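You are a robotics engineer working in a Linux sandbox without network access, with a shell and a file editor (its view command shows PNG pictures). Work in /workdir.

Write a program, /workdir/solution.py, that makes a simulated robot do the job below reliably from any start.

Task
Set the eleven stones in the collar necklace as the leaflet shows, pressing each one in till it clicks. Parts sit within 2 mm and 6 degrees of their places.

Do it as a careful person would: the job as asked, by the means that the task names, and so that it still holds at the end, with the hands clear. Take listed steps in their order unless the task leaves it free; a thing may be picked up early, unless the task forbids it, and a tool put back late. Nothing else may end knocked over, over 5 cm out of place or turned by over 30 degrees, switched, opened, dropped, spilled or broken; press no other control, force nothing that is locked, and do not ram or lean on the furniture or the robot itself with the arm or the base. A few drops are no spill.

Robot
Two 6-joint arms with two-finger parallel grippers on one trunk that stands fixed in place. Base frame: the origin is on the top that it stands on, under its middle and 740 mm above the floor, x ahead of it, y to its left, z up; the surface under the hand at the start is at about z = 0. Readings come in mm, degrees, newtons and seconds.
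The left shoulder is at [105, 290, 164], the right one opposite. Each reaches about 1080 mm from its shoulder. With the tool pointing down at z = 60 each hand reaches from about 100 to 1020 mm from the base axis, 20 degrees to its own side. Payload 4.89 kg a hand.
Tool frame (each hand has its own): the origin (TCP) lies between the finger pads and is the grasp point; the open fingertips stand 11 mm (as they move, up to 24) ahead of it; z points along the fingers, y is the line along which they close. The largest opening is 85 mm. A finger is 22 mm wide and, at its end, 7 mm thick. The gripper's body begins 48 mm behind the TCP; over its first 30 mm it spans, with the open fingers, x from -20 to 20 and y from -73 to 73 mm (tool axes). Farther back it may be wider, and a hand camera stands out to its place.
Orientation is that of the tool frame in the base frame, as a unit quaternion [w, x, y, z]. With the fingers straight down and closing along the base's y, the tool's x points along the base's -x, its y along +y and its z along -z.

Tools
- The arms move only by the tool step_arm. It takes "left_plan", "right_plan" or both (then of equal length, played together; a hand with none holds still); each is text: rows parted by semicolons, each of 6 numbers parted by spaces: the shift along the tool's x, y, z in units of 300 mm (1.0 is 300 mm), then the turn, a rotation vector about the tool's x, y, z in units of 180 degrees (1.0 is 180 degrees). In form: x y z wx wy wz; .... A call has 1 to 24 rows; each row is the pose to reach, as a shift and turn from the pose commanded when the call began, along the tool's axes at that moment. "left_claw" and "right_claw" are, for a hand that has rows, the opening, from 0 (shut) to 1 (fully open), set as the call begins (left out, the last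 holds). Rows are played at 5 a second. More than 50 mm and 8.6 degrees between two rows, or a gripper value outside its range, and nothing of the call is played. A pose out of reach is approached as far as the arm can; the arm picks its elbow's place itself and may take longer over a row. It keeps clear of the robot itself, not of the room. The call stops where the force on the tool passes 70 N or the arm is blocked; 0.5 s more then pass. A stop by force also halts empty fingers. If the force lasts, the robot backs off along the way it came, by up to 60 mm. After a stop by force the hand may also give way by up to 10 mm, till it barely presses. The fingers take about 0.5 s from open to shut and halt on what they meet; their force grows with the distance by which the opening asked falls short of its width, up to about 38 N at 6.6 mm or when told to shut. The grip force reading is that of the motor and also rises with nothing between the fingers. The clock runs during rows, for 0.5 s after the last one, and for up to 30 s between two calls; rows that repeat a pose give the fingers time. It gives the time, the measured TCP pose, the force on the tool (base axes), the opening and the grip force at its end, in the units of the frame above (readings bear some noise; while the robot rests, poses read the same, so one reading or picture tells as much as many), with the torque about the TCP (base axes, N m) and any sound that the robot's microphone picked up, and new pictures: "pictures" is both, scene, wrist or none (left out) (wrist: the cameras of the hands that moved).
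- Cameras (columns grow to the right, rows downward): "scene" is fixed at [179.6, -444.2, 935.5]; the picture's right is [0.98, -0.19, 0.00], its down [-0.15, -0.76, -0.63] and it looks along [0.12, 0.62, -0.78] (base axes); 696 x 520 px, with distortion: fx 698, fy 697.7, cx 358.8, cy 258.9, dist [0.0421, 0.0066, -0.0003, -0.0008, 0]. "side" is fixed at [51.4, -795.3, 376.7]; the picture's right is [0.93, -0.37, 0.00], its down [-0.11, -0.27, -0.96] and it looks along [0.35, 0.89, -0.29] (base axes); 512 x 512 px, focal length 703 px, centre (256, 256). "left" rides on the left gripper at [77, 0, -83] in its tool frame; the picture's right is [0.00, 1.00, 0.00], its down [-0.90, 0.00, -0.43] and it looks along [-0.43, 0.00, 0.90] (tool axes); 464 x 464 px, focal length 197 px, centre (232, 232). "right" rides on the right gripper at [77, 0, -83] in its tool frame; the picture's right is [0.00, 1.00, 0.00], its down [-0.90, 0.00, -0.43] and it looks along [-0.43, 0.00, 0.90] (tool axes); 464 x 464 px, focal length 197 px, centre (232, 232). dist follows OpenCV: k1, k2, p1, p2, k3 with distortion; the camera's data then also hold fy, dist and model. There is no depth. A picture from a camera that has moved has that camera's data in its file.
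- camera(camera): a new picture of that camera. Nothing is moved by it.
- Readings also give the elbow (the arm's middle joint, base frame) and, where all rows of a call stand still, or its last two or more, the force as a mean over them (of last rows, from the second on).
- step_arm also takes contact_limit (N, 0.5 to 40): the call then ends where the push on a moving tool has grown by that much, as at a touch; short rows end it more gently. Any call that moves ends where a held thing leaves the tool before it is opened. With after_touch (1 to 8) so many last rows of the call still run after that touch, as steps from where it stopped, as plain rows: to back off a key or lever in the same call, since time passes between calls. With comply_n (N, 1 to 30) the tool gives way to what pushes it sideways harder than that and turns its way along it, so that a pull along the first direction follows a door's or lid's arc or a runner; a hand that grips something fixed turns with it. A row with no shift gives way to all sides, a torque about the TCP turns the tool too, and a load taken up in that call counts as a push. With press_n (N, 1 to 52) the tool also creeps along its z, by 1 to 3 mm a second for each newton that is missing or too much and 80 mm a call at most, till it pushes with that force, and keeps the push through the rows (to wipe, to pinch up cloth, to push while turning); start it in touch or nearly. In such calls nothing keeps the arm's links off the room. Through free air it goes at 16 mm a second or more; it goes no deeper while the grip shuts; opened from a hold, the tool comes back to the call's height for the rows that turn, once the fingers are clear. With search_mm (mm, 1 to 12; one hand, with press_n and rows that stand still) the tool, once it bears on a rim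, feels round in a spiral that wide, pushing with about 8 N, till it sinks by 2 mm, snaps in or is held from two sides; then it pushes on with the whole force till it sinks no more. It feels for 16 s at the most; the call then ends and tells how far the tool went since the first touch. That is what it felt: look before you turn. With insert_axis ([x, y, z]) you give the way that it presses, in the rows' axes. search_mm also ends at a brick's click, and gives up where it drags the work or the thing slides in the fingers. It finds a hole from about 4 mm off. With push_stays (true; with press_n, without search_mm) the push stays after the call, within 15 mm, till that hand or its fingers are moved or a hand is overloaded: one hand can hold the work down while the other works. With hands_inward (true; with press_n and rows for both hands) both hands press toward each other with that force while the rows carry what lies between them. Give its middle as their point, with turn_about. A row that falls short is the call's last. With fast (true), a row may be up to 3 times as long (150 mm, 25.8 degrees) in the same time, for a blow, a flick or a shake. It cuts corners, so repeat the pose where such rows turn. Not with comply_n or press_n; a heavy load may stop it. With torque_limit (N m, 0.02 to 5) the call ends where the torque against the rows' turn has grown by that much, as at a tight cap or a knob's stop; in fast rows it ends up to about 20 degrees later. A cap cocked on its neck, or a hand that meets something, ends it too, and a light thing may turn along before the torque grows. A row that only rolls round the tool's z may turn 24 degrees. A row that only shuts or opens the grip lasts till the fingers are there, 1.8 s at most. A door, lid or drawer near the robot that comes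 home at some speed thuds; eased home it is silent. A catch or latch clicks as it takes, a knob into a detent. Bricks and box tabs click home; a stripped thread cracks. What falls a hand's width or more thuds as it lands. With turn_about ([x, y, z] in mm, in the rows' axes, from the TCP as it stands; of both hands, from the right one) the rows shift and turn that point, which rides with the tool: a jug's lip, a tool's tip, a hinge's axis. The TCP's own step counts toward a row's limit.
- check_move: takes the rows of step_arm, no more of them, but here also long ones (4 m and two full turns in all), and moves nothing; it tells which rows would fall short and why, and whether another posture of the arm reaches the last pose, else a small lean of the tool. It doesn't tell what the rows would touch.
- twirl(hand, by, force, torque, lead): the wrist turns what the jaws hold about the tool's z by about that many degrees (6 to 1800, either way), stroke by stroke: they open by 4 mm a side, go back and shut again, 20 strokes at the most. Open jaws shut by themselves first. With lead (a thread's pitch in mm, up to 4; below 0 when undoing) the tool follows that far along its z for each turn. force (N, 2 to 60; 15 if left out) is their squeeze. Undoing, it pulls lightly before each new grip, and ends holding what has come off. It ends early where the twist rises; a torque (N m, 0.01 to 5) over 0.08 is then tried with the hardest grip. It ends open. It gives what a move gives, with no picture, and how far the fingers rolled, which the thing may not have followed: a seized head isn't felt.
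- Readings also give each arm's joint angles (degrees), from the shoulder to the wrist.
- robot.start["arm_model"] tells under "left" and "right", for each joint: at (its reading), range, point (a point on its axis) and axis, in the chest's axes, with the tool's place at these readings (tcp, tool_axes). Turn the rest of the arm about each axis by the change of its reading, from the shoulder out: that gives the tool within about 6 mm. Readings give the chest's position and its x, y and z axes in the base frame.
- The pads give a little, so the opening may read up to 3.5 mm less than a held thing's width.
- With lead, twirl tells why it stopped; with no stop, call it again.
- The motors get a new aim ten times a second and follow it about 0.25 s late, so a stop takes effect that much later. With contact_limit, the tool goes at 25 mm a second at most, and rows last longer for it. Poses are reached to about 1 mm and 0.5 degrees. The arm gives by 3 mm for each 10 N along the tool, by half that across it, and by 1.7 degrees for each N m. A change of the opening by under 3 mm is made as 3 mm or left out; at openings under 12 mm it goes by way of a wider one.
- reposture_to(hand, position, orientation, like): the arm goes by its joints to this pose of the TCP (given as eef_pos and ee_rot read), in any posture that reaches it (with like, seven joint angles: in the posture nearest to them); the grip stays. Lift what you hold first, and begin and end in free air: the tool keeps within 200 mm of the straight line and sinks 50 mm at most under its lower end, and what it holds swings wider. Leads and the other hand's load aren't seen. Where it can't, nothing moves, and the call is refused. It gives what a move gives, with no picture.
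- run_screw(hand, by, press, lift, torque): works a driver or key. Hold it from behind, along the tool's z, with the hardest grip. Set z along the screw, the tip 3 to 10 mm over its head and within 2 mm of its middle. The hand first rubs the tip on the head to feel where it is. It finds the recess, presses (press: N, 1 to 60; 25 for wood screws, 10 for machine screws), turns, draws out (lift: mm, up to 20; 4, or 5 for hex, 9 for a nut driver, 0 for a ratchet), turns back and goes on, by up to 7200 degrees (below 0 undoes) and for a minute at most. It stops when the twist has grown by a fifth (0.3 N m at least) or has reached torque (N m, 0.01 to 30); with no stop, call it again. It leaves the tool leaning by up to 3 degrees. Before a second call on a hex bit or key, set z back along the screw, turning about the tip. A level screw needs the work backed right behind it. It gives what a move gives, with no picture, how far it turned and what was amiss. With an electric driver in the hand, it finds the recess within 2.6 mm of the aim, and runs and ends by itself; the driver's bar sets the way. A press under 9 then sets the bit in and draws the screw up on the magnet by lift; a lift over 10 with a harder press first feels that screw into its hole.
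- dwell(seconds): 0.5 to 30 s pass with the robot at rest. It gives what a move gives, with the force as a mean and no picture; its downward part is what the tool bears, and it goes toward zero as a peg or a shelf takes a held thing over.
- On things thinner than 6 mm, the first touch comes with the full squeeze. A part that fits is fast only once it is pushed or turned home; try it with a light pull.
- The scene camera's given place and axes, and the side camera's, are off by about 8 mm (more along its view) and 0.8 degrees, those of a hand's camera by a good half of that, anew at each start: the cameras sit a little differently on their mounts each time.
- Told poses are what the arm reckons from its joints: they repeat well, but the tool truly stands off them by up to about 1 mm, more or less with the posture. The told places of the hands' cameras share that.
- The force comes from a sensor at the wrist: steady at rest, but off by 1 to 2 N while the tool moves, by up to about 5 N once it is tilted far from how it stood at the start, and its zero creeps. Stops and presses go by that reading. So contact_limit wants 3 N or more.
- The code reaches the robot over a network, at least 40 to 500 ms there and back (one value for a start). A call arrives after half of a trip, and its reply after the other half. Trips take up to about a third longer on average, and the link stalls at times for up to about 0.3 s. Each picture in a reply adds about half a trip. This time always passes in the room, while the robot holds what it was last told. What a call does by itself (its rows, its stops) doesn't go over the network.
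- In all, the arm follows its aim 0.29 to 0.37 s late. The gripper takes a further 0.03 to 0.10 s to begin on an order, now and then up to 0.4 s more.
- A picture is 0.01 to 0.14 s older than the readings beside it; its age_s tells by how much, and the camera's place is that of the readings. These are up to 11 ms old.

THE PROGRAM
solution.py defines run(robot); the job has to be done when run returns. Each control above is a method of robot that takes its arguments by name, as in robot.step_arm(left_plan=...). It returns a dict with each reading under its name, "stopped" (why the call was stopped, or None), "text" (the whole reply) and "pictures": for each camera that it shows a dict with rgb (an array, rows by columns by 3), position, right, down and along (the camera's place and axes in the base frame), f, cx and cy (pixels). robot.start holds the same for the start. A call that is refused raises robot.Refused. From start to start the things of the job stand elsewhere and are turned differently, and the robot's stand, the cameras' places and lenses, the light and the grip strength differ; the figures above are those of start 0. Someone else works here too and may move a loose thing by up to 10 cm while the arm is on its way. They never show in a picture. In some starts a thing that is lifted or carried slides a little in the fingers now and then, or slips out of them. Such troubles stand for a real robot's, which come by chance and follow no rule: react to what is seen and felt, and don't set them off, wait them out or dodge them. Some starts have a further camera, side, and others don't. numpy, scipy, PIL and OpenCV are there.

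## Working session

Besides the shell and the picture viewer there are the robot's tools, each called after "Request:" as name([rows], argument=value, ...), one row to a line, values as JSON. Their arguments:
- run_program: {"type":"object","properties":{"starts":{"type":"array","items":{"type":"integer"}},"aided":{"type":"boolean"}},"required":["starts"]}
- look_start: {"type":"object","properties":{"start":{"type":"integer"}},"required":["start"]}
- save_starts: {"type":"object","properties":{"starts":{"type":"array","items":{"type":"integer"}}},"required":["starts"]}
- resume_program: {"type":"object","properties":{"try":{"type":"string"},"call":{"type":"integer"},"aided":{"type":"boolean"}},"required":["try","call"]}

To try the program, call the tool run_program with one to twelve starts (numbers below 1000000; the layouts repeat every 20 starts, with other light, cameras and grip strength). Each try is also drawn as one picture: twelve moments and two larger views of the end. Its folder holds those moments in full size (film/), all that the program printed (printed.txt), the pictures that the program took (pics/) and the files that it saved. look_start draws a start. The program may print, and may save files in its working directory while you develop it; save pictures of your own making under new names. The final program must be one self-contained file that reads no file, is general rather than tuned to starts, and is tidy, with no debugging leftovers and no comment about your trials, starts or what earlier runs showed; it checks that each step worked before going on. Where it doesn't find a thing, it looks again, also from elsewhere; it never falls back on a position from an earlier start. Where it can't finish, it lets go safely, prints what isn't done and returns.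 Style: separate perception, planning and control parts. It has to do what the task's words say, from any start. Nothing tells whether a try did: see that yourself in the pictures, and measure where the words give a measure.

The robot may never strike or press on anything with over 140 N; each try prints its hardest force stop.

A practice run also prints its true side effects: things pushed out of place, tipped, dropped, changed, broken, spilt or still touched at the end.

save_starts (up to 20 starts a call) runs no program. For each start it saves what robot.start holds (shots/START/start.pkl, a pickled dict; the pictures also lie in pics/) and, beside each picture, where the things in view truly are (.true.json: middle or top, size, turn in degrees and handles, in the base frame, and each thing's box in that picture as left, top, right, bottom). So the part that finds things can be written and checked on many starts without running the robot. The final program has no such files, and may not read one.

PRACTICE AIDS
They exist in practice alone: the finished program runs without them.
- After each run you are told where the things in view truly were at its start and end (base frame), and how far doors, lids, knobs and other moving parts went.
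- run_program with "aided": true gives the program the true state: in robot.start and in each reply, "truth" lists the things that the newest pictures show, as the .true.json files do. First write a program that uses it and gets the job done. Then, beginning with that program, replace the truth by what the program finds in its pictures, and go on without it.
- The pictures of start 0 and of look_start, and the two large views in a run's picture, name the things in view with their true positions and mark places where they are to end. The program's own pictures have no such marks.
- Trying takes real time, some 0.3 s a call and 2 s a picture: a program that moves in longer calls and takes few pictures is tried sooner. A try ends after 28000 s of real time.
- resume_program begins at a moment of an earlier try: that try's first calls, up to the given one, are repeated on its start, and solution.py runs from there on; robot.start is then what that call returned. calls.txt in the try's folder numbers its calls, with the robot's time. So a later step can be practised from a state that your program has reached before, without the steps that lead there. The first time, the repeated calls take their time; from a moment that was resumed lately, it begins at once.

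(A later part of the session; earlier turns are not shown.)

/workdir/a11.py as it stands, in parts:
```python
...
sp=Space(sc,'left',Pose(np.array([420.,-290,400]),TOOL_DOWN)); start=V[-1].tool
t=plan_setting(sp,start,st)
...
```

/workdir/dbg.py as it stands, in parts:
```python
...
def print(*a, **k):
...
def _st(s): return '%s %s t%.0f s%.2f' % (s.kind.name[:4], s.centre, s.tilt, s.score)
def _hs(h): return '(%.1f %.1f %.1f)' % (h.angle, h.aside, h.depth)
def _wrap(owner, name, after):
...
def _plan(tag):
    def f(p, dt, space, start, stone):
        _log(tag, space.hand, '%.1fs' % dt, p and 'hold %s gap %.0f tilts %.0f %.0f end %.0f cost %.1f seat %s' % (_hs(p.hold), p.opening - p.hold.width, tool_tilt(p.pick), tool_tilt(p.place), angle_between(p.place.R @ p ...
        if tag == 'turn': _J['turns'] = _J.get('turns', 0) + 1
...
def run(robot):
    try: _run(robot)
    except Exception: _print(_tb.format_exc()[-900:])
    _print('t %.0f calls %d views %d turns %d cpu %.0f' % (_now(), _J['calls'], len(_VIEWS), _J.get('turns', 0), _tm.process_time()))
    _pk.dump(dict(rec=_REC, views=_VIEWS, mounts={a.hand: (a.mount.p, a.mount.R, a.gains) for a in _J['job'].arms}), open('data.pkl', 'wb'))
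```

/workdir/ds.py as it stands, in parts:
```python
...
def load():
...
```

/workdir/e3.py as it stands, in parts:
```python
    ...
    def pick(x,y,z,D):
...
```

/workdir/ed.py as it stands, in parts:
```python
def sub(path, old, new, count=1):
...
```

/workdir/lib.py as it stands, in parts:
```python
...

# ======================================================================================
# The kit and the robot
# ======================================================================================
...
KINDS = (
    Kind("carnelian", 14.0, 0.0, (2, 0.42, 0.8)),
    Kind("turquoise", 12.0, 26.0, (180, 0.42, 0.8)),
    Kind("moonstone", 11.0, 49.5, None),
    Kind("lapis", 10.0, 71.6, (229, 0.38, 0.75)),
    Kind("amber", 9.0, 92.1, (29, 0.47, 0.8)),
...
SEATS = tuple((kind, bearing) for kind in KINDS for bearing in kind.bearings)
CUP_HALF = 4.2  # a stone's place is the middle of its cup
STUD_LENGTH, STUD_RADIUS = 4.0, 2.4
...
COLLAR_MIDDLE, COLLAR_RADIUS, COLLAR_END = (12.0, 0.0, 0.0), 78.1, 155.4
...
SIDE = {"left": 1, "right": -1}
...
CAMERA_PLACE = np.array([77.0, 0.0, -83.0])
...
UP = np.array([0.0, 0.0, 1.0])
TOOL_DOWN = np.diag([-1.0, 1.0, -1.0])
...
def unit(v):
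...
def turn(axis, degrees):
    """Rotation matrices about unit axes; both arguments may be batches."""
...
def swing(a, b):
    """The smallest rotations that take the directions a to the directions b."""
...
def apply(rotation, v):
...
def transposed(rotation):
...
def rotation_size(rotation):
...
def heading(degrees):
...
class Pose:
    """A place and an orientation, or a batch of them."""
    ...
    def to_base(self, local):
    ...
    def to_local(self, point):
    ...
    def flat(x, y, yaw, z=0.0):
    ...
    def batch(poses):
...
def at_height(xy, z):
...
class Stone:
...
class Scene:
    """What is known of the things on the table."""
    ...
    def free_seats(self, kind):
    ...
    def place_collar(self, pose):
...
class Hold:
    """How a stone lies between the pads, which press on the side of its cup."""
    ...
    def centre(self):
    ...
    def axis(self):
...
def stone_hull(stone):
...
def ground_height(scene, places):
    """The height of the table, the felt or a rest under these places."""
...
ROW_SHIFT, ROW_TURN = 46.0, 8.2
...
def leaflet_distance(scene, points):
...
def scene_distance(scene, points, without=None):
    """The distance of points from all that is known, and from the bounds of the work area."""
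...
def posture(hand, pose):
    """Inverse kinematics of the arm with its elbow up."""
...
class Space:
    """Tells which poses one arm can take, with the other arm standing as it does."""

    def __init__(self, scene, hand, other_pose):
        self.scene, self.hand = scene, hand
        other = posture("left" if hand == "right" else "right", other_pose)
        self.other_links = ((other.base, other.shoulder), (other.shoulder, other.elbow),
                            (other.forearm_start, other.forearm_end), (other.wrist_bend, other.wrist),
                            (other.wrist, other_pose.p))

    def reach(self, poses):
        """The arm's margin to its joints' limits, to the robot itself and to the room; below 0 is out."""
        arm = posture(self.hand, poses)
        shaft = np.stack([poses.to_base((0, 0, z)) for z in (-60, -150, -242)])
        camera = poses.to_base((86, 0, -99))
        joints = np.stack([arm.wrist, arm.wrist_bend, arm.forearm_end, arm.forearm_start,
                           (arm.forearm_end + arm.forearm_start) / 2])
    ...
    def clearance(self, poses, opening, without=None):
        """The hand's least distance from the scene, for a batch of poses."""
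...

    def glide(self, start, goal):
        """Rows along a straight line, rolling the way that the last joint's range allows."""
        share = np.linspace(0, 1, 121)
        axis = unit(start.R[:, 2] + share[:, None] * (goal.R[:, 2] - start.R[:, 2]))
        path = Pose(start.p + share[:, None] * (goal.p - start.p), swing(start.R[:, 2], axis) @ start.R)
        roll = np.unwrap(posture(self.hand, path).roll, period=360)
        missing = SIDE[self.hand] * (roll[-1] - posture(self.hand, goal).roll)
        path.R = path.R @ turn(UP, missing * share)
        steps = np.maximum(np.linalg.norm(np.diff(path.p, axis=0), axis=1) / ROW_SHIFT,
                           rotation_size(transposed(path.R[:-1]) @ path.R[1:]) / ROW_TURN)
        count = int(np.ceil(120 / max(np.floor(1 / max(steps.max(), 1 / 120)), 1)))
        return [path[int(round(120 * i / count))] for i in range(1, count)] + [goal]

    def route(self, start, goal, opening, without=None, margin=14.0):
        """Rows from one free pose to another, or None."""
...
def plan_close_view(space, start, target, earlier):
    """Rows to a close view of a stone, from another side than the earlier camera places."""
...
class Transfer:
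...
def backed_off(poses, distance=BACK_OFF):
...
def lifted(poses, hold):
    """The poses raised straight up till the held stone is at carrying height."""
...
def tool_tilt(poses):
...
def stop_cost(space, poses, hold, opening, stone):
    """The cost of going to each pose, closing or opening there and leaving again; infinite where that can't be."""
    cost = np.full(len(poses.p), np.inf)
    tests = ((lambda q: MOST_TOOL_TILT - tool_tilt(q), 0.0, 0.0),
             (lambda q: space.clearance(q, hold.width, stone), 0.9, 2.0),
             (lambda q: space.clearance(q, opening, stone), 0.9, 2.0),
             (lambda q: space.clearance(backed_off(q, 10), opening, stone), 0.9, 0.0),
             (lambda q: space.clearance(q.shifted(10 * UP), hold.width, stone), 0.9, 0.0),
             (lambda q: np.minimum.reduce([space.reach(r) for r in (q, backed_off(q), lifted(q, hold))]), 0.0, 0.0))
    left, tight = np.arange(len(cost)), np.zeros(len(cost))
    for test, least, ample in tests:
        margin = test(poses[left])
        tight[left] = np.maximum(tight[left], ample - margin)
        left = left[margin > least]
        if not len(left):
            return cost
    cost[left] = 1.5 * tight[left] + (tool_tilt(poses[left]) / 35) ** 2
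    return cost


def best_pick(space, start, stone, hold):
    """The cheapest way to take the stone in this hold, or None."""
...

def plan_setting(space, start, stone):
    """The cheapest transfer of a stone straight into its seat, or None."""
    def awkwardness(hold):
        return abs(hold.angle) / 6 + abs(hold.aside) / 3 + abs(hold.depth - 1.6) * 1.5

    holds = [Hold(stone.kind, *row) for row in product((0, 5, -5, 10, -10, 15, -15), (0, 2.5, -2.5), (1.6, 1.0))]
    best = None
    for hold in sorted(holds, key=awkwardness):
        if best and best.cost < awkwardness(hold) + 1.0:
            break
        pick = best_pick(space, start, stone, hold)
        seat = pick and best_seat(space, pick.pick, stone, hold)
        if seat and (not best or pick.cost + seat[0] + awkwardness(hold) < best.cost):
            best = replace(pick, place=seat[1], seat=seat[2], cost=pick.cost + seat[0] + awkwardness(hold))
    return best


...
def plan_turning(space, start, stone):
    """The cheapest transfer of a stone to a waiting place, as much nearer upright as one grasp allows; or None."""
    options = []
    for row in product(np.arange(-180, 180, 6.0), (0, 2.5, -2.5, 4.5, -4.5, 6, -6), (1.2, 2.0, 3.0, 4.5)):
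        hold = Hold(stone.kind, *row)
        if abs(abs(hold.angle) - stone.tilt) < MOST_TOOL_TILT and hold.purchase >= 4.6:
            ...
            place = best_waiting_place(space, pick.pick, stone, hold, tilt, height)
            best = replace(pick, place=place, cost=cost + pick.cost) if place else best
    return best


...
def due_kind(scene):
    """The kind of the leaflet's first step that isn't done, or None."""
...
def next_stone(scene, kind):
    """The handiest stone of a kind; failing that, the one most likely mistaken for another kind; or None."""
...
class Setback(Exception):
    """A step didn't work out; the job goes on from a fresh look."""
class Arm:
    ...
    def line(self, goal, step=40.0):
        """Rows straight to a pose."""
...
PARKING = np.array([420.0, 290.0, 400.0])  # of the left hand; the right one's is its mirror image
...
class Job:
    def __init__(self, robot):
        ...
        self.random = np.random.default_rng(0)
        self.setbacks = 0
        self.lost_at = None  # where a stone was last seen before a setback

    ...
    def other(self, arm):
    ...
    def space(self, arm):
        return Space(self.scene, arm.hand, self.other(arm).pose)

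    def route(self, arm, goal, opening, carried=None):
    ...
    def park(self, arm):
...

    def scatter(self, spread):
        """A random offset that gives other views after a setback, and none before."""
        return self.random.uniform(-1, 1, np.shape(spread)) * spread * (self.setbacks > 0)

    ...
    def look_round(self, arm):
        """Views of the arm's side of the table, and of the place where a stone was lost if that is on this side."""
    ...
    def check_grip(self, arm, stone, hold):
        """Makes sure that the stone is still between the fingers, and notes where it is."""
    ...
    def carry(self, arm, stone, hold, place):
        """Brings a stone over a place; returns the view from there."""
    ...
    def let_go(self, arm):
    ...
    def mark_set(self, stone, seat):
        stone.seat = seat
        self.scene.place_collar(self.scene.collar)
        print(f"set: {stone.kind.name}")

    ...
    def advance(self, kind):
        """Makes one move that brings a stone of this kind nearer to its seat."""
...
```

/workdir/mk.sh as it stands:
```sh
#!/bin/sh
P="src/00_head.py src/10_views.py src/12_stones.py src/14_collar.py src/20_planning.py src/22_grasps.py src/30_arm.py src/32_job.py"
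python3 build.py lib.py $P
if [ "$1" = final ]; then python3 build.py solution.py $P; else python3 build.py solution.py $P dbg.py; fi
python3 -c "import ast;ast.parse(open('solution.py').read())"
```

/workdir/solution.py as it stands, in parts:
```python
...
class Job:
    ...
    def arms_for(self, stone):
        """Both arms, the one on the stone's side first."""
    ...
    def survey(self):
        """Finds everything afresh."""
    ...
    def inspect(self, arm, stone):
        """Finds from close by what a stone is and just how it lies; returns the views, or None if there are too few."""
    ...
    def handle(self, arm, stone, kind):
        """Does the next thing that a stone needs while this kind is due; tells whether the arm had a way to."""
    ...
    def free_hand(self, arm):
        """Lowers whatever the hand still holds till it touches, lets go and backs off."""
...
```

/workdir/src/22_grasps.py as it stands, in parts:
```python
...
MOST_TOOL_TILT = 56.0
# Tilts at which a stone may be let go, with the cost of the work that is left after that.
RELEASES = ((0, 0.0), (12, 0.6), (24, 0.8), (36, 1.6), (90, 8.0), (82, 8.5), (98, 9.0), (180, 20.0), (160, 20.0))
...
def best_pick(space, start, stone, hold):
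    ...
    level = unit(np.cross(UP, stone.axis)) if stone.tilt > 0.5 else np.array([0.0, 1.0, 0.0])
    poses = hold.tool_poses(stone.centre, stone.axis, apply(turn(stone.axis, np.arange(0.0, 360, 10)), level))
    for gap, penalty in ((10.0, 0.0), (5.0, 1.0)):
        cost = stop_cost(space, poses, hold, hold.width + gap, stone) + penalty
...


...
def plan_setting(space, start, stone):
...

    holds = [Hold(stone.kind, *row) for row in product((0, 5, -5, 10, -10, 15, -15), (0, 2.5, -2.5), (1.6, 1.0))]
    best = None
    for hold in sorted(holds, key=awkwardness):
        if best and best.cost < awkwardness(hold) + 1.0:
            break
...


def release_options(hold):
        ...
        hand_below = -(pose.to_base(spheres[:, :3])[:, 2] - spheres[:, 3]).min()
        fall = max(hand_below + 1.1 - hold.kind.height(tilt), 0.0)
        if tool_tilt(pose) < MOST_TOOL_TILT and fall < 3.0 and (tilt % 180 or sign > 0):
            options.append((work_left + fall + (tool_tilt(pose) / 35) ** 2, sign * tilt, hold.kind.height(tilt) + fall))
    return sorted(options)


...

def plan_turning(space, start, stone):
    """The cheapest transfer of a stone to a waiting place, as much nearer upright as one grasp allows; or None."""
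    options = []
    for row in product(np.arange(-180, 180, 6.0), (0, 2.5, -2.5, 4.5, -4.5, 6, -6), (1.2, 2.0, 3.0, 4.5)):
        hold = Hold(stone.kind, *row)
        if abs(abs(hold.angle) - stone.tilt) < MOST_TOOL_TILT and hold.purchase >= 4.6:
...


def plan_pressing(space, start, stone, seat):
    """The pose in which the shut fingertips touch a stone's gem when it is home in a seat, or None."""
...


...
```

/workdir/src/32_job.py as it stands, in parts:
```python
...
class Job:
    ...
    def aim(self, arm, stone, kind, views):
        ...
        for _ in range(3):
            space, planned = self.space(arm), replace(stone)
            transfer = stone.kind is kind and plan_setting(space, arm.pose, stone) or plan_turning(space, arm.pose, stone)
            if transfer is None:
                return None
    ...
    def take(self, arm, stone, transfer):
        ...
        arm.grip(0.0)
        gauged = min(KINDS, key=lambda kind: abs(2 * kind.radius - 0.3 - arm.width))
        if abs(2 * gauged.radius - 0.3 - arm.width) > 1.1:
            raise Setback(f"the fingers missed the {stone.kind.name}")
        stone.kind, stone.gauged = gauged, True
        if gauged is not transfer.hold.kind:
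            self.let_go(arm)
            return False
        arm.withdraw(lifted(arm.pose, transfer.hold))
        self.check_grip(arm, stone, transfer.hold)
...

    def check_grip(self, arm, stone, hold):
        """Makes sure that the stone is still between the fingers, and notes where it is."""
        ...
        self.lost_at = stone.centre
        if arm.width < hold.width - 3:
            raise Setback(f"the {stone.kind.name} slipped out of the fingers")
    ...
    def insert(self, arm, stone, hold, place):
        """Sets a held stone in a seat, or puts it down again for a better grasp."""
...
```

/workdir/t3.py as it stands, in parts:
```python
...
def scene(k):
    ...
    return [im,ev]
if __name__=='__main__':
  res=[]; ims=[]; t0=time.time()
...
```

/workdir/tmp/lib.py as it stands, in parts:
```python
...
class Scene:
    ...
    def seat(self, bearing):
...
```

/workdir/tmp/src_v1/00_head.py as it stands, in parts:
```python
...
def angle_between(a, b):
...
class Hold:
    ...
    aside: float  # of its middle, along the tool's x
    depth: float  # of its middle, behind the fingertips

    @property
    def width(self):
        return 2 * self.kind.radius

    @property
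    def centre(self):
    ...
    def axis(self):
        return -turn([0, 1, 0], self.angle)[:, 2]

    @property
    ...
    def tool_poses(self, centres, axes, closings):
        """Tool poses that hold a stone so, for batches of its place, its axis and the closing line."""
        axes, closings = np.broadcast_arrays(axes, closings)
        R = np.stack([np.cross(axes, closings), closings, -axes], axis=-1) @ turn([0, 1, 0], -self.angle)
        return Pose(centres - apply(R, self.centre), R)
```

```bash
cd /workdir && cat >> a11.py <<'EOF'
r=sp.route(start,backed_off(t.pick),t.opening); P=Pose.batch(r); print(len(r)); print(np.column_stack([P.p,posture('left',P).roll,posture('left',P).bend,tool_tilt(P),sp.reach(P)])[::5])
import pickle
s=pickle.load(open('shots/0/start.pkl','rb')); print([(j['range']) for j in s['arm_model']['left']['joints']] if 'joints' in s['arm_model']['left'] else s['arm_model']['left'])
EOF
python3 a11.py | tail -32
```

```text
[ 3.6 -5.4 -9.  -8.5 -4.8  1.4]
[167.1 169.3 170.3 170.1 169.2 167.6]
[145.  140.4 135.3 129.7 123.8 117.5]
[32.5 32.5 32.6 32.6 21.  24.5]
None 0.052992820739746094
123
[[ 218.8  373.7   43.1  155.5  152.7   25.     2.2]
 [ 226.9  353.7   48.8  130.3  150.5   25.    11. ]
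 [ 234.9  333.7   54.5  104.8  148.3   25.    22. ]
 [ 243.   313.7   60.1   78.9  145.9   25.    34.8]
 [ 251.   293.7   65.8   52.6  143.5   25.    49.3]
 [ 259.   273.7   71.5   26.1  141.    25.    60. ]
 [ 267.1  253.7   77.1   -0.7  138.4   25.    70.4]
 [ 275.1  233.7   82.8  -27.7  135.7   25.    81.1]
 [ 283.2  213.7   88.5  -55.   133.    25.    92.1]
 [ 291.2  193.7   94.1  -82.5  130.1   25.   103.5]
 [ 299.3  173.7   99.8 -110.2  127.2   25.   115.2]
 [ 307.3  153.7  105.5 -138.1  124.2   25.   119.5]
 [ 320.1  132.3  110.  -161.5  122.9   20.    25.9]
 [ 330.2  131.7  107.6 -146.8  126.6   10.    84.9]
 [ 325.9  148.6  103.6 -118.7  129.    10.   108. ]
 [ 321.6  165.5   99.6  -90.7  131.3   10.    98.8]
 [ 317.2  182.4   95.6  -62.9  133.5   10.    89.8]
 [ 312.9  199.3   91.6  -35.3  135.7   10.    81.1]
 [ 308.6  216.2   87.6   -7.8  137.9   10.    72.5]
 [ 304.2  233.    83.6   19.6  139.9   10.    64.2]
 [ 299.9  249.9   79.6   46.7  141.9   10.    56.2]
 [ 295.6  266.8   75.6   73.6  143.9   10.    48.4]
 [ 291.2  283.7   71.6  100.3  145.8   10.    40.9]
 [ 286.9  300.6   67.6  126.8  147.6   10.    33.7]
 [ 282.5  317.4   63.7  153.1  149.3   10.    26.8]]
{'at': [-19.16, -2.15, 0.0, 103.76, 101.66, 89.99, -19.16], 'range': [[-170.0, 170.0], [-95.0, 112.0], [0.0, 0.0], [2.0, 164.0], [-66.0, 273.0], [-170.0, 170.0], [-175.0, 175.0]], 'point': [[60.0, 420.0, 0.0], [105.3, 289.6, 0.0], [105.3, 289.6, 0.0], [47.2, 408.1, 424.7], [409.9, 534.2, 345.9], [451.6, 414.2, 345.9], [546.2, 447.0, 245.9]], 'axis': [[0.0, 0.0, -1.0], [-0.3282, 0.9446, 0.0], [0.0, 0.0, 0.0], [-0.3282, 0.9446, 0.0], [0.3282, -0.9446, 0.0], [0.9446, 0.3282, 0.0009], [-0.0009, -0.0001, 1.0]], 'slides': [False, False, False, False, False, False, False], 'tcp': [546.3, 447.0, 103.9], 'tool_axes':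 [[-1.0, -0.0001, -0.0009], [-0.0001, 1.0, 0.0001], [0.0009, 0.0001, -1.0]]}
```

```bash
cd /workdir && python3 - <<'EOF'
from ed import sub
p='src/20_planning.py'
s=open(p).read()
a=s.index('    def glide('); b=s.index('# ======================================================================================\n# Planning: where to look from')
s=s[:a]+'''    def glide(self, first, last):
        """Rows straight from one stop to the next; a stop is a place, the tool's z and the last joint's roll."""
        def poses(shares):
            stops = first + shares[:, None] * (last - first)
            unrolled = Pose(stops[:, :3], swing(-UP, unit(stops[:, 3:6])) @ TOOL_DOWN)
            missing = SIDE[self.hand] * (posture(self.hand, unrolled).roll - stops[:, 6])
            return Pose(unrolled.p, unrolled.R @ turn(UP, missing))

        shares = np.linspace(0, 1, 61)
        path = poses(shares)
        steps = np.maximum(np.linalg.norm(np.diff(path.p, axis=0), axis=1) / ROW_SHIFT,
                           rotation_size(transposed(path.R[:-1]) @ path.R[1:]) / ROW_TURN)
        done = np.concatenate([[0.0], np.cumsum(steps + 1e-6)])
        count = int(np.ceil(done[-1]))
        rows = poses(np.interp(np.linspace(0, done[-1], count + 1)[1:], done, shares))
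        return [rows[i] for i in range(count)]

    def route(self, start, goal, opening, without=None, margin=14.0):
        """Rows from one free pose to another, or None."""
        ends = Pose.batch([start, goal])
        margin = min(margin, self.clearance(ends, opening, without).min() - 1.0)
        least_reach = min(0.0, self.reach(ends).min()) - 2.0
        first, last = end_stops = np.column_stack([ends.p, ends.R[..., 2], posture(self.hand, ends).roll])
        ways = [[]]
        for pull, height, upright in product((0.0, 0.35, 0.7, 1.0), (70, 110, 160, 230), (False, True)):
            over = end_stops.copy()
            over[:, :3] = at_height(ends.p + pull * (self.scene.board.p - ends.p), np.maximum(ends.p[:, 2], height))
            over[:, 3:6] = -UP if upright else over[:, 3:6]
            ways.append(list(over))
        for way in ways:
            stops = [first] + way + [last]
            rows = [row for a, b in zip(stops, stops[1:]) if b is last or not np.allclose(a, b) for row in self.glide(a, b)]
            path = Pose.batch([start] + rows)
            between = [Pose(path.p[:-1] + s * np.diff(path.p, axis=0), path.R[1:]) for s in (0.33, 0.67, 1.0)]
            if self.reach(path).min() >= least_reach and all(
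                    self.clearance(poses, opening, without).min() >= margin for poses in between):
                return rows
        return None


'''+s[b:]
open(p,'w').write(s)
sub(p,'''    """Tells which poses one arm can take, with the other arm standing as it does."""

    def __init__(self, scene, hand, other_pose):
        self.scene, self.hand = scene, hand
''','''    """Tells which poses one arm can take, with the other arm standing as it does.

    Its whim gives random extra costs of a given shape, so that a choice which failed isn't made over and over.
    """

    def __init__(self, scene, hand, other_pose, whim=np.zeros):
        self.scene, self.hand, self.whim = scene, hand, whim
''')
p='src/22_grasps.py'
sub(p,'''(lambda q: np.minimum.reduce([space.reach(r) for r in (q, backed_off(q), lifted(q, hold))]), 0.0, 0.0))''',
'''(lambda q: np.minimum.reduce([space.reach(r) for r in (q, backed_off(q), lifted(q, hold))]) / 15, 0.0, 1.0))''')
sub(p,'''    cost[left] = 1.5 * tight[left] + (tool_tilt(poses[left]) / 35) ** 2
''','''    cost[left] = 1.5 * tight[left] + (tool_tilt(poses[left]) / 35) ** 2 + space.whim(len(left))
''')
sub(p,'''def plan_setting(''','''def can_travel(space, start, stone, transfer):
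    """Whether the hand can get to the stone, and with it to its place."""
    ends = (lifted(pose, transfer.hold) for pose in (transfer.pick, transfer.place))
    return bool(space.route(start, backed_off(transfer.pick), transfer.opening)
                and space.route(*ends, transfer.hold.width, stone))


def plan_setting(''')
sub(p,'''        if seat and (not best or pick.cost + seat[0] + awkwardness(hold) < best.cost):
            best = replace(pick, place=seat[1], seat=seat[2], cost=pick.cost + seat[0] + awkwardness(hold))
''','''        if seat:
            transfer = replace(pick, place=seat[1], seat=seat[2], cost=pick.cost + seat[0] + awkwardness(hold))
            if (not best or transfer.cost < best.cost) and can_travel(space, start, stone, transfer):
                best = transfer
''')
sub(p,'''            best = replace(pick, place=place, cost=cost + pick.cost) if place else best
''','''            transfer = replace(pick, place=place, cost=cost + pick.cost)
            if place and can_travel(space, start, stone, transfer):
                best = transfer
''')
p='src/32_job.py'
sub(p,'''        return Space(self.scene, arm.hand, self.other(arm).pose)
''','''        return Space(self.scene, arm.hand, self.other(arm).pose, self.whim)
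''')
sub(p,'''    def scatter(self, spread):
''','''    def whim(self, shape):
        """Random costs that give other grasps once the same stone has caused more than one setback."""
        return self.random.uniform(0, 4, shape) * (self.setbacks > self.setbacks_at_last_click + 1)

    def scatter(self, spread):
''')
sub(p,'''        self.setbacks = 0
''','''        self.setbacks = self.setbacks_at_last_click = 0
''')
sub(p,'''        stone.seat = seat
        self.scene''','''        stone.seat, self.setbacks_at_last_click = seat, self.setbacks
        self.scene''')
EOF
./mk.sh; cat > dry.py <<'EOF'
"""Kinematic dry run of the planning chain on random scenes (perfect perception)."""
import os; os.environ['OMP_NUM_THREADS']=os.environ['OPENBLAS_NUM_THREADS']='1'
import lib; from lib import *
import sys,time,types
np.set_printoptions(precision=1,suppress=True,linewidth=200)
def lean(k):
    t=np.arange(5,60.); return t[np.argmax(k.radius*np.sin(np.radians(t))+CUP_HALF*np.cos(np.radians(t))>=STUD_RADIUS*np.sin(np.radians(t))+8.2*np.cos(np.radians(t)))]
def rest(k,t): return 0. if t<20 else lean(k) if t<60 else t if t<120 else 179.
def make(seed,hard):
    r=np.random.default_rng(seed); B=Pose.flat(355,r.choice([35,-65]),0)
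    L=Pose(np.array([r.uniform(498,540),B.p[1]+r.uniform(-85,65),0]),turn(UP,r.uniform(-5,5))@turn([0,1,0],27))
    sc=Scene(B,Pose(B.to_base(COLLAR_MIDDLE),B.R),L,[])
    for k,_ in SEATS:
        while True:
            wild=r.random()<hard
            xy=r.uniform((-230,-380),(175,380)) if wild else r.uniform((-175,-315),(120,320))
            u=r.random(); t=(0 if u<.3 else lean(k) if u<.5 else r.uniform(84,96) if u<.75 else 179) if wild else 0 if u<.85 else lean(k)
            c=B.to_base((*xy,0)); c[2]=ground_height(sc,c)+k.height(t)
            if not wild and (c[2]>26 or xy[0]>-70 and abs(xy[1])<90): continue
            s=Stone(k,c,apply(turn(heading(r.uniform(0,360)),t),UP),score=.8)
            H=stone_hull(s); H=np.vstack([H,(H+c)/2,c])
            if scene_distance(sc,H).min()>-0.4 and np.hypot(*c[:2])>130 and min(np.hypot(c[0]-60,abs(c[1])-420),999)>130: break
        sc.stones.append(s)
    return sc
class FArm(Arm):
    def __init__(s,hand): s.hand=hand; s._p=Pose(PARKING*(1,SIDE[hand],1),TOOL_DOWN); s.w=85; s.clicks=0; s.gains=1; s.rows=0; s.longest=0
    pose=property(lambda s:s._p); width=property(lambda s:s.w)
    def follow(s,rows,opening=None,picture=False):
        P=Pose.batch([s._p]+rows); d=np.linalg.norm(np.diff(P.p,axis=0),axis=1).max(); a=rotation_size(transposed(P.R[:-1])@P.R[1:]).max()
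        assert d<49 and a<8.5,(d,a)
        s._p=rows[-1]; s.rows+=len(rows); s.longest=max(s.longest,len(rows))
    def look(s,rows,opening=None): s.follow(rows); return types.SimpleNamespace(camera=Pose(s._p.to_base(CAMERA_PLACE),None))
    def creep(s,goal,step,force=4): s._p=goal; return False
    def withdraw(s,goal): s._p=goal
    def grip(s,o): s.w=o
class FJob(Job):
    def __init__(s,sc):
        s.scene=sc; s.arms=[FArm(h) for h in SIDE]; s.random=np.random.default_rng(0); s.setbacks=s.setbacks_at_last_click=0; s.lost_at=None; s.log=[]; s.moves=0
    def look(s,arm,rows,opening=None): return arm.look(rows)
    def refit(s,stone,views): return True
    def take(s,arm,stone,t):
        s.moves+=1; arm._p=lifted(t.pick,t.hold); arm.w=t.hold.width; stone.gauged=True; s.check_grip(arm,stone,t.hold); return True
    def put_down(s,arm,stone,hold,place):
        s.carry(arm,stone,hold,place); arm._p=place; s.check_grip(arm,stone,hold)
        t=rest(stone.kind,stone.tilt); stone.axis=apply(turn(unit(np.cross(UP,stone.axis+1e-4)),t),UP); stone.centre[2]=ground_height(s.scene,stone.centre)+stone.kind.height(t); s.let_go(arm)
    def press_home(s,arm,place): arm._p=place; arm.clicks+=1; return True
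lib.find_collar=lambda v,sc:None; lib.print=lambda *a:None
def run1(seed,hard):
    sc=make(seed,hard); j=FJob(sc); t0=time.process_time(); msgs=[]
    for arm in j.arms: n=len(j.look_round(arm)); msgs+=['views %d'%n]*(n<6)
    while due_kind(sc) and j.moves<60:
        k=due_kind(sc); w=next_stone(sc,k); before=replace(w,centre=w.centre.copy())
        try: j.advance(k)
        except Setback as e:
            B=sc.board; msgs.append('%s | %s %s (board %s) t%d az%d leaf %.0f'%(e,k.name,before.centre,B.to_local(before.centre)[:2],before.tilt,np.degrees(np.arctan2(before.axis[1],before.axis[0])),leaflet_distance(sc,before.centre)))
            w.seat=sc.free_seats(k)[0]; sc.place_collar(sc.collar)
            for a in j.arms: a._p=Pose(PARKING*(1,SIDE[a.hand],1),TOOL_DOWN)
    try: j.leave=None; [j.park(a) for a in j.arms]
    except Setback as e: msgs.append('park '+str(e))
    print(seed,'moves',j.moves,'longest',max(a.longest for a in j.arms),'cpu %.0f'%(time.process_time()-t0),*msgs,sep='\n    ' if 0 else ' ',flush=True)
if __name__=='__main__':
    for seed in range(int(sys.argv[1]),int(sys.argv[2])): run1(seed,float(sys.argv[3]))
EOF
(timeout 560 python3 dry.py 0 14 0.4 > tmp/d1.txt 2>&1 &); timeout 560 python3 dry.py 100 114 0.4 > tmp/d2.txt 2>&1; cat tmp/d1.txt tmp/d2.txt
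```

```text
0 moves 15 longest 34 cpu 18
1 moves 16 longest 22 cpu 20
2 moves 12 longest 37 cpu 13
3 moves 15 longest 31 cpu 34
4 moves 16 longest 22 cpu 49 there is no way to take the next jade | jade [ 386.2 -163.5   20.1] (board [ 31.2 -98.5]) t36 az30 leaf 113
5 moves 14 longest 23 cpu 16
6 moves 12 longest 23 cpu 34 there is no way to take the next lapis | lapis [221.7 244.1   8.4] (board [-133.3  209.1]) t27 az-88 leaf 275
7 moves 21 longest 27 cpu 56
8 moves 11 longest 23 cpu 4
9 moves 14 longest 23 cpu 15
10 moves 16 longest 27 cpu 31
11 moves 14 longest 25 cpu 20
12 moves 13 longest 19 cpu 19
13 moves 16 longest 21 cpu 24
100 moves 18 longest 28 cpu 35
101 moves 16 longest 21 cpu 22
102 moves 18 longest 24 cpu 27
103 moves 15 longest 29 cpu 21
104 moves 17 longest 22 cpu 34
105 moves 18 longest 30 cpu 40
106 moves 16 longest 28 cpu 20
107 moves 13 longest 35 cpu 12
108 moves 19 longest 19 cpu 35
109 moves 16 longest 30 cpu 52 there is no way to take the next amber | amber [482.2 194.6   9.1] (board [127.2 259.6]) t91 az170 leaf 54
110 moves 19 longest 23 cpu 38
111 moves 11 longest 22 cpu 3
112 moves 13 longest 26 cpu 50 there is no way to take the next jade | jade [162.5 327.5   8.1] (board [-192.5  292.5]) t88 az-149 leaf 369
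113 moves 15 longest 25 cpu 24
```

```bash
cd /workdir && cat > map1.py <<'EOF'
from dry import *
sc=make(0,0); sc.stones=[]; B=Pose.flat(355,35,0); sc.board=B; sc.collar=Pose(B.to_base(COLLAR_MIDDLE),B.R)
k=KINDS[5]
print('    ',' '.join('%3d'%y for y in range(460,-21,-20)))
for x in range(300,59,-20):
    row=''
    for y in range(460,-21,-20):
        c=np.array([x,y,0.]); c[2]=ground_height(sc,c)+8.2; s=Stone(k,c,UP); sc.stones=[s]; out='  .'
        for h in SIDE:
            sp=Space(sc,h,Pose(PARKING*(1,-SIDE[h],1),TOOL_DOWN)); st=Pose(PARKING*(1,SIDE[h],1),TOOL_DOWN)
            a=next((a for a in (0,12,-12,24,-24,36,-36,48,-48,54,-54) for asd in (0,4.5,-4.5) if Hold(k,a,asd,2.0).purchase>=4.6 and best_pick(sp,st,s,Hold(k,a,asd,2.0))),None)
            if a is not None:
                v=plan_close_view(sp,st,c,[]); v2=v and plan_close_view(sp,v[-1],c,[v[-1].to_base(CAMERA_PLACE)])
                out='%s%2d'%((h[0].upper() if v2 else h[0]),abs(a)); break
        row+=' '+out
    print('%3d'%x,row,flush=True)
EOF
timeout 570 python3 map1.py
```

```text
     460 440 420 400 380 360 340 320 300 280 260 240 220 200 180 160 140 120 100  80  60  40  20   0 -20
300  L12 L12 L12 L12 L12 L12 L12 L12 L12   . L 0 L 0 L 0 L 0 L 0 L 0 L 0 L 0   .   .   .   .   .   .   .
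280  L24 L12 L12 L12 L12 L12 L12 L12 L12   . L 0 L 0 L 0 L 0 L 0 L 0 L 0 L 0 L 0 L12   .   .   . L12 L 0
260  L24 L24 L12 L12 L12 L12 L12 L12 L24 L12 L 0 L 0 L 0 L 0 L 0 L 0 L 0 L 0 L 0 L 0 L 0 L 0 L 0 L 0 L 0
240  L36 L24 L24 L24 L24 L24 L24 L12 L24 L12 L12 L12 L 0 L 0 L 0 L 0 L 0 L 0 L 0 L 0 L 0 L 0 L 0 L 0 L 0
220  L36 L24 L24 L24 L24 L24 L24 L24 L12 L12 L12 L12 L12 L 0 L 0 L 0 L 0 L 0 L 0 L 0 L 0 L 0 L 0 L 0 L 0
200  L48 L36 L36 L36 L36 L36 L24 L24 L24 L24 L12 L12 L12 L12 L 0 L 0 L 0 L 0 L 0 L 0 L 0 L 0 L 0 L 0 L 0
180  L48 L48 L48 L48 L48 L36 L36 L24 L24 L24 L24 L12 L12 L12 L 0 L 0 L 0 L 0 L 0 L 0 L 0 L 0 L 0 L 0 L 0
160  R54 R54 R54 R54 L54 L48 L48 L36 L24 L24 L24 L12 L12 L12 L12 L 0 L 0 L 0 L 0 L 0 L 0 L 0 L 0 L 0 L 0
140    .   .   .   .   .   . L54 L48 L36 L24 L24 L24 L12 L12 L12 L 0 L 0 L 0 L 0 L 0 L 0 L 0 L 0 L 0 L 0
120    .   .   .   .   .   .   . L48 L36 L36 L24 L24 L12 L12 L12 L 0 L 0 L 0 L 0 L 0 L 0 L 0 L 0 L 0 L12
100    .   .   .   .   .   .   . L54 L48 L36 L24 L24 L12 L12 L12 L12 L 0 L 0 L 0 L 0 L 0 L12 L12 L12 L12
 80    .   .   .   .   .   .   .   . L48 L36 L24 L24 L24 L12 L12 L12 L 0 L 0 L 0 L 0 L12 L24 L24 L36 L24
 60    .   .   .   .   .   .   .   . L48 L36 L36 L24 L24 L12 L12 L12 L 0 L 0 L 0 L12 L24 L36 L48 L48 L48
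```

```bash
cd /workdir && python3 - <<'EOF'
from ed import sub
p='src/00_head.py'
sub(p,'''    depth: float  # of its middle, behind the fingertips

    @property
    def width(self):
        return 2 * self.kind.radius
''','''    depth: float  # of its middle, behind the fingertips
    skew: float = 0.0  # of its axis toward a pad; with any, the pads only pinch what stands out most

    @property
    def width(self):
        return self.kind.height(90 - self.skew) + self.kind.height(90 + self.skew)
''')
sub(p,'''        return -turn([0, 1, 0], self.angle)[:, 2]
''','''        return -(turn([0, 1, 0], self.angle) @ turn([1, 0, 0], self.skew))[:, 2]
''')
sub(p,'''        """Tool poses that hold a stone so, for batches of its place, its axis and the closing line."""
        axes, closings = np.broadcast_arrays(axes, closings)
''','''        """Tool poses that hold a stone so, for batches of its place, its axis without the skew, and the closing line."""
        axes, closings = np.broadcast_arrays(axes, closings)
''')
p='src/22_grasps.py'
sub(p,'''    poses = hold.tool_poses(stone.centre, stone.axis, apply(turn(stone.axis, np.arange(0.0, 360, 10)), level))
''','''    closings = apply(turn(stone.axis, np.arange(0.0, 360, 10)), level)
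    skew = turn(np.cross(closings, stone.axis), np.full(len(closings), hold.skew))
    poses = hold.tool_poses(stone.centre, apply(skew, stone.axis), apply(skew, closings))
''')
sub(p,'''        fall = max(hand_below + 1.1 - hold.kind.height(tilt), 0.0)
        if tool_tilt(pose) < MOST_TOOL_TILT and fall < 3.0 and (tilt % 180 or sign > 0):
            options.append((work_left + fall + (tool_tilt(pose) / 35) ** 2, sign * tilt, hold.kind.height(tilt) + fall))
''','''        height = hold.kind.height(angle_between(pose.R @ hold.axis, UP))
        fall = max(hand_below + 1.1 - height, 0.0)
        if tool_tilt(pose) < MOST_TOOL_TILT and fall < 3.0 and (tilt % 180 or sign > 0):
            options.append((work_left + fall + (tool_tilt(pose) / 35) ** 2, sign * tilt, height + fall))
''')
sub(p,'''def plan_turning(space, start, stone):
    """The cheapest transfer of a stone to a waiting place, as much nearer upright as one grasp allows; or None."""
    options = []
    for row in product(np.arange(-180, 180, 6.0), (0, 2.5, -2.5, 4.5, -4.5, 6, -6), (1.2, 2.0, 3.0, 4.5)):
''','''def plan_turning(space, start, stone, holds):
    """The cheapest transfer of a stone to a waiting place, as much nearer upright as one of these holds allows."""
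    options = []
    for row in product(*holds):
''')
sub(p,'''def plan_pressing(''','''def plan_transfer(space, start, stone, is_due):
    """Into a seat if the stone is due and lies well; else to a waiting place, by a mere pinch if need be; or None."""
    return (is_due and plan_setting(space, start, stone) or plan_turning(space, start, stone, TURNING_HOLDS)
            or plan_turning(space, start, stone, PINCHING_HOLDS))


def plan_pressing(''')
sub(p,'''    holds = [Hold(stone.kind, *row) for row in product((0, 5, -5, 10, -10, 15, -15), (0, 2.5, -2.5), (1.6, 1.0))]
    best = None
    for hold in sorted(holds, key=awkwardness):
''','''    best = None
    for hold in sorted((Hold(stone.kind, *row) for row in product(*SETTING_HOLDS)), key=awkwardness):
''')
sub(p,'''# Tilts at which a stone may be let go''','''# The values that a hold's angle, aside, depth and skew may take.
SETTING_HOLDS = ((0, 5, -5, 10, -10, 15, -15), (0, 2.5, -2.5), (1.6, 1.0))
TURNING_HOLDS = (range(-180, 180, 6), (0, 2.5, -2.5, 4.5, -4.5, 6, -6), (1.2, 2.0, 3.0, 4.5))
PINCHING_HOLDS = (range(-180, 180, 15), (0, 3, -3, 6, -6), (4.0, 5.5), (15, -15, 30, -30, 90, -90))
# Tilts at which a stone may be let go''')
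p='src/32_job.py'
sub(p,'''            space, planned = self.space(arm), replace(stone)
            transfer = stone.kind is kind and plan_setting(space, arm.pose, stone) or plan_turning(space, arm.pose, stone)
''','''            planned, transfer = replace(stone), plan_transfer(self.space(arm), arm.pose, stone, stone.kind is kind)
''')
sub(p,'''        gauged = min(KINDS, key=lambda kind: abs(2 * kind.radius - 0.3 - arm.width))
        if abs(2 * gauged.radius - 0.3 - arm.width) > 1.1:
            raise Setback(f"the fingers missed the {stone.kind.name}")
        stone.kind, stone.gauged = gauged, True
        if gauged is not transfer.hold.kind:
            self.let_go(arm)
            return False
''','''        if not transfer.hold.skew:
            self.gauge(arm, stone)
        if stone.kind is not transfer.hold.kind:
            self.let_go(arm)
            return False
''')
sub(p,'''    def check_grip(''','''    def gauge(self, arm, stone):
        """Tells the kind of the gripped stone by its width."""
        kind = min(KINDS, key=lambda kind: abs(2 * kind.radius - 0.3 - arm.width))
        if abs(2 * kind.radius - 0.3 - arm.width) > 1.1:
            raise Setback(f"the fingers missed the {stone.kind.name}")
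        stone.kind, stone.gauged = kind, True

    def check_grip(''')
sub(p,"if arm.width < hold.width - 3:","if arm.width < hold.width - 4:")
p='dbg.py'
sub(p,"def f(p, dt, space, start, stone):","def f(p, dt, space, start, stone, *a):")
sub(p,"'(%.1f %.1f %.1f)' % (h.angle, h.aside, h.depth)","'(%.1f %.1f %.1f %d)' % (h.angle, h.aside, h.depth, h.skew)")
EOF
./mk.sh; python3 - <<'EOF'
import sys; sys.path.insert(0,'/workdir')
from dry import *
k=KINDS[5]; sc=make(0,0); st=Stone(k,np.array([300,-200,30.]),unit(np.array([.3,.4,.8]))); sc.stones=[st]
sp=Space(sc,'right',Pose(PARKING,TOOL_DOWN))
for sk in(30,-30,90):
    h=Hold(k,20,3,4,sk); t=best_pick(sp,Pose(PARKING*(1,-1,1),TOOL_DOWN),st,h); print(h.width,t and (t.pick.R@h.axis-st.axis,t.pick.to_base(h.centre)))
print([Hold(k,0,0,2).width for k in KINDS])
EOF
(for s in 4 6; do python3 dry.py $s $((s+1)) 0.4; done > tmp/d1.txt 2>&1 &) ; for s in 109 112; do python3 dry.py $s $((s+1)) 0.4; done; cat tmp/d1.txt
```

```text
18.056406460551017 (array([0., 0., 0.]), array([ 300., -200.,   30.]))
18.056406460551017 (array([-0.,  0.,  0.]), array([ 300., -200.,   30.]))
16.5 None
[np.float64(28.0), np.float64(24.0), np.float64(22.0), np.float64(20.0), np.float64(18.0), np.float64(16.0)]
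109 moves 19 longest 30 cpu 58
112 moves 16 longest 21 cpu 52
4 moves 18 longest 22 cpu 47
6 moves 14 longest 26 cpu 35
```

```bash
cd /workdir && ./mk.sh && cat >> solution.py <<'EOF'
def _work(self):
    global plan_transfer
    self.survey(); n = 0
    for stone in [s for s in self.scene.loose if s.tilt > 12]:
        for skews in ([(30, -30), (15, -15)] if stone.tilt < 60 else [(90, -90), (30, -30)] if stone.tilt < 130 else [(30, -30)]):
            plan_transfer = lambda space, start, st, due: plan_turning(space, start, st, PINCHING_HOLDS[:3] + (skews,))
            try:
                arm = self.arms_for(stone)[0]; self.park(self.other(arm)); self.handle(arm, stone, KINDS[0])
            except Setback as e:
                print(e); self.setbacks += 1
                for arm in self.arms: self.free_hand(arm)
                break
        else:
            self.inspect(self.arms_for(stone)[0], stone)
Job.work = _work
EOF
```

```text
(no output)
```

Request:
run_program(starts=[5,7,14], aided=true)

```text
start 5: the program ran to its end; ended at 353 s after 128 calls; force stops 0; side effects: none; picture: runs/016_start5/film.png
truly, at the start (base frame, mm): carnelian stone middle [271.0, 28.0, 21.0], turned -127.0 degrees; turquoise stone middle [216.0, -256.0, 9.0], turned -49.0 degrees; turquoise stone middle [258.0, -137.0, 21.0], turned -2.0 degrees; moonstone stone middle [356.0, 31.0, 20.0], turned -103.0 degrees; moonstone stone middle [214.0, 49.0, 8.0], turned -175.0 degrees; lapis stone middle [228.0, -322.0, 10.0], turned -79.0 degrees; lapis stone middle [463.0, 57.0, 20.0], turned -99.0 degrees; amber stone middle [139.0, -57.0, 9.0], turned 87.0 degrees; amber stone middle [401.0, 56.0, 20.0], turned -164.0 degrees; jade stone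 middle [436.0, -361.0, 8.0], turned -174.0 degrees; jade stone middle [237.0, 212.0, 8.0], turned -179.0 degrees; collar necklace leaflet middle [620.0, 1.0, 133.0], turned -87.0 degrees; setting board middle [355.0, -65.0, 10.0], turned -90.0 degrees; collar necklace middle [357.0, -65.0, 16.0], turned -90.0 degrees
truly, at the end (base frame, mm): carnelian stone middle [271.0, 28.0, 21.0], turned -127.0 degrees; turquoise stone middle [216.0, -256.0, 9.0], turned -49.0 degrees; turquoise stone middle [258.0, -137.0, 21.0], turned -2.0 degrees; moonstone stone middle [356.0, 31.0, 20.0], turned -103.0 degrees; moonstone stone middle [120.0, 9.0, 8.0], turned -173.0 degrees; lapis stone middle [191.0, -66.0, 8.0], turned -67.0 degrees; lapis stone middle [463.0, 57.0, 20.0], turned -99.0 degrees; amber stone middle [194.0, -10.0, 8.0], turned 82.0 degrees; amber stone middle [372.0, -67.0, 20.0], turned -166.0 degrees; jade stone middle [339.0, 121.0, 27.0], turned 45.0 degrees; jade stone middle [237.0, 212.0, 8.0], turned -179.0 degrees
353 not set: carnelian, turquoise, turquoise, moonstone, moonstone, lapis, lapis, amber, amber, jade, jade
t 353 calls 128 views 63 turns 8 cpu 29

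start 7: the program ran to its end; ended at 187 s after 62 calls; force stops 0; side effects: none; picture: runs/016_start7/film.png
truly, at the start (base frame, mm): carnelian stone middle [310.0, 39.0, 21.0], turned -140.0 degrees; turquoise stone middle [479.0, -326.0, 11.0], turned 88.0 degrees; turquoise stone middle [270.0, -78.0, 22.0], turned 115.0 degrees; moonstone stone middle [368.0, -174.0, 20.0], turned -155.0 degrees; moonstone stone middle [506.0, -92.0, 8.0], turned -171.0 degrees; lapis stone middle [383.0, 49.0, 20.0], turned -100.0 degrees; lapis stone middle [466.0, 28.0, 20.0], turned 129.0 degrees; amber stone middle [352.0, 236.0, 8.0], turned 164.0 degrees; amber stone middle [245.0, 66.0, 20.0], turned 145.0 degrees; jade stone middle [406.0, -173.0, 20.0], turned -114.0 degrees; jade stone middle [268.0, -128.0, 20.0], turned -166.0 degrees; collar necklace leaflet middle [619.0, -24.0, 133.0], turned -92.0 degrees; setting board middle [355.0, -65.0, 10.0], turned -90.0 degrees; collar necklace middle [357.0, -65.0, 16.0], turned -90.0 degrees
truly, at the end (base frame, mm): carnelian stone middle [310.0, 39.0, 21.0], turned -140.0 degrees; turquoise stone middle [186.0, -18.0, 9.0], turned -154.0 degrees; turquoise stone middle [368.0, -64.0, 21.0], turned 98.0 degrees; moonstone stone middle [368.0, -174.0, 20.0], turned -155.0 degrees; moonstone stone middle [506.0, -92.0, 8.0], turned -171.0 degrees; lapis stone middle [383.0, 49.0, 20.0], turned -100.0 degrees; lapis stone middle [466.0, 28.0, 20.0], turned 129.0 degrees; amber stone middle [352.0, 236.0, 8.0], turned 164.0 degrees; amber stone middle [245.0, 66.0, 20.0], turned 145.0 degrees; jade stone middle [452.0, -206.0, 20.0], turned -116.0 degrees; jade stone middle [268.0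, -128.0, 20.0], turned -166.0 degrees
187 not set: carnelian, turquoise, turquoise, moonstone, moonstone, lapis, lapis, amber, amber, jade, jade
t 187 calls 62 views 40 turns 5 cpu 21

start 14: the program ran to its end; ended at 294 s after 95 calls; force stops 0; side effects: none; picture: runs/016_start14/film.png
truly, at the start (base frame, mm): carnelian stone middle [228.0, 78.0, 13.0], turned 58.0 degrees; turquoise stone middle [438.0, -327.0, 12.0], turned -104.0 degrees; turquoise stone middle [208.0, -164.0, 9.0], turned -150.0 degrees; moonstone stone middle [387.0, -171.0, 20.0], turned 12.0 degrees; moonstone stone middle [520.0, -282.0, 11.0], turned 87.0 degrees; lapis stone middle [469.0, -227.0, 20.0], turned 162.0 degrees; lapis stone middle [282.0, 212.0, 8.0], turned -162.0 degrees; amber stone middle [255.0, -14.0, 20.0], turned -177.0 degrees; amber stone middle [444.0, 43.0, 20.0], turned 86.0 degrees; jade stone middle [308.0, -194.0, 20.0], turned -37.0 degrees; jade stone middle [440.0, 232.0, 8.0], turned 79.0 degrees; collar necklace leaflet middle [613.0, -21.0, 133.0], turned -91.0 degrees; setting board middle [355.0, -65.0, 10.0], turned -90.0 degrees; collar necklace middle [357.0, -65.0, 16.0], turned -90.0 degrees
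truly, at the end (base frame, mm): carnelian stone middle [228.0, 78.0, 13.0], turned 58.0 degrees; turquoise stone middle [362.0, -63.0, 21.0], turned -30.0 degrees; turquoise stone middle [208.0, -164.0, 9.0], turned -150.0 degrees; moonstone stone middle [387.0, -171.0, 20.0], turned 12.0 degrees; moonstone stone middle [262.0, 38.0, 20.0], turned 152.0 degrees; lapis stone middle [469.0, -227.0, 20.0], turned 162.0 degrees; lapis stone middle [282.0, 212.0, 8.0], turned -162.0 degrees; amber stone middle [255.0, -14.0, 20.0], turned -177.0 degrees; amber stone middle [444.0, 43.0, 20.0], turned 86.0 degrees; jade stone middle [308.0, -194.0, 20.0], turned -37.0 degrees; jade stone middle [440.0, 232.0, 8.0], turned 79.0 degrees
294 not set: carnelian, turquoise, turquoise, moonstone, moonstone, lapis, lapis, amber, amber, jade, jade
t 294 calls 95 views 62 turns 9 cpu 31
```

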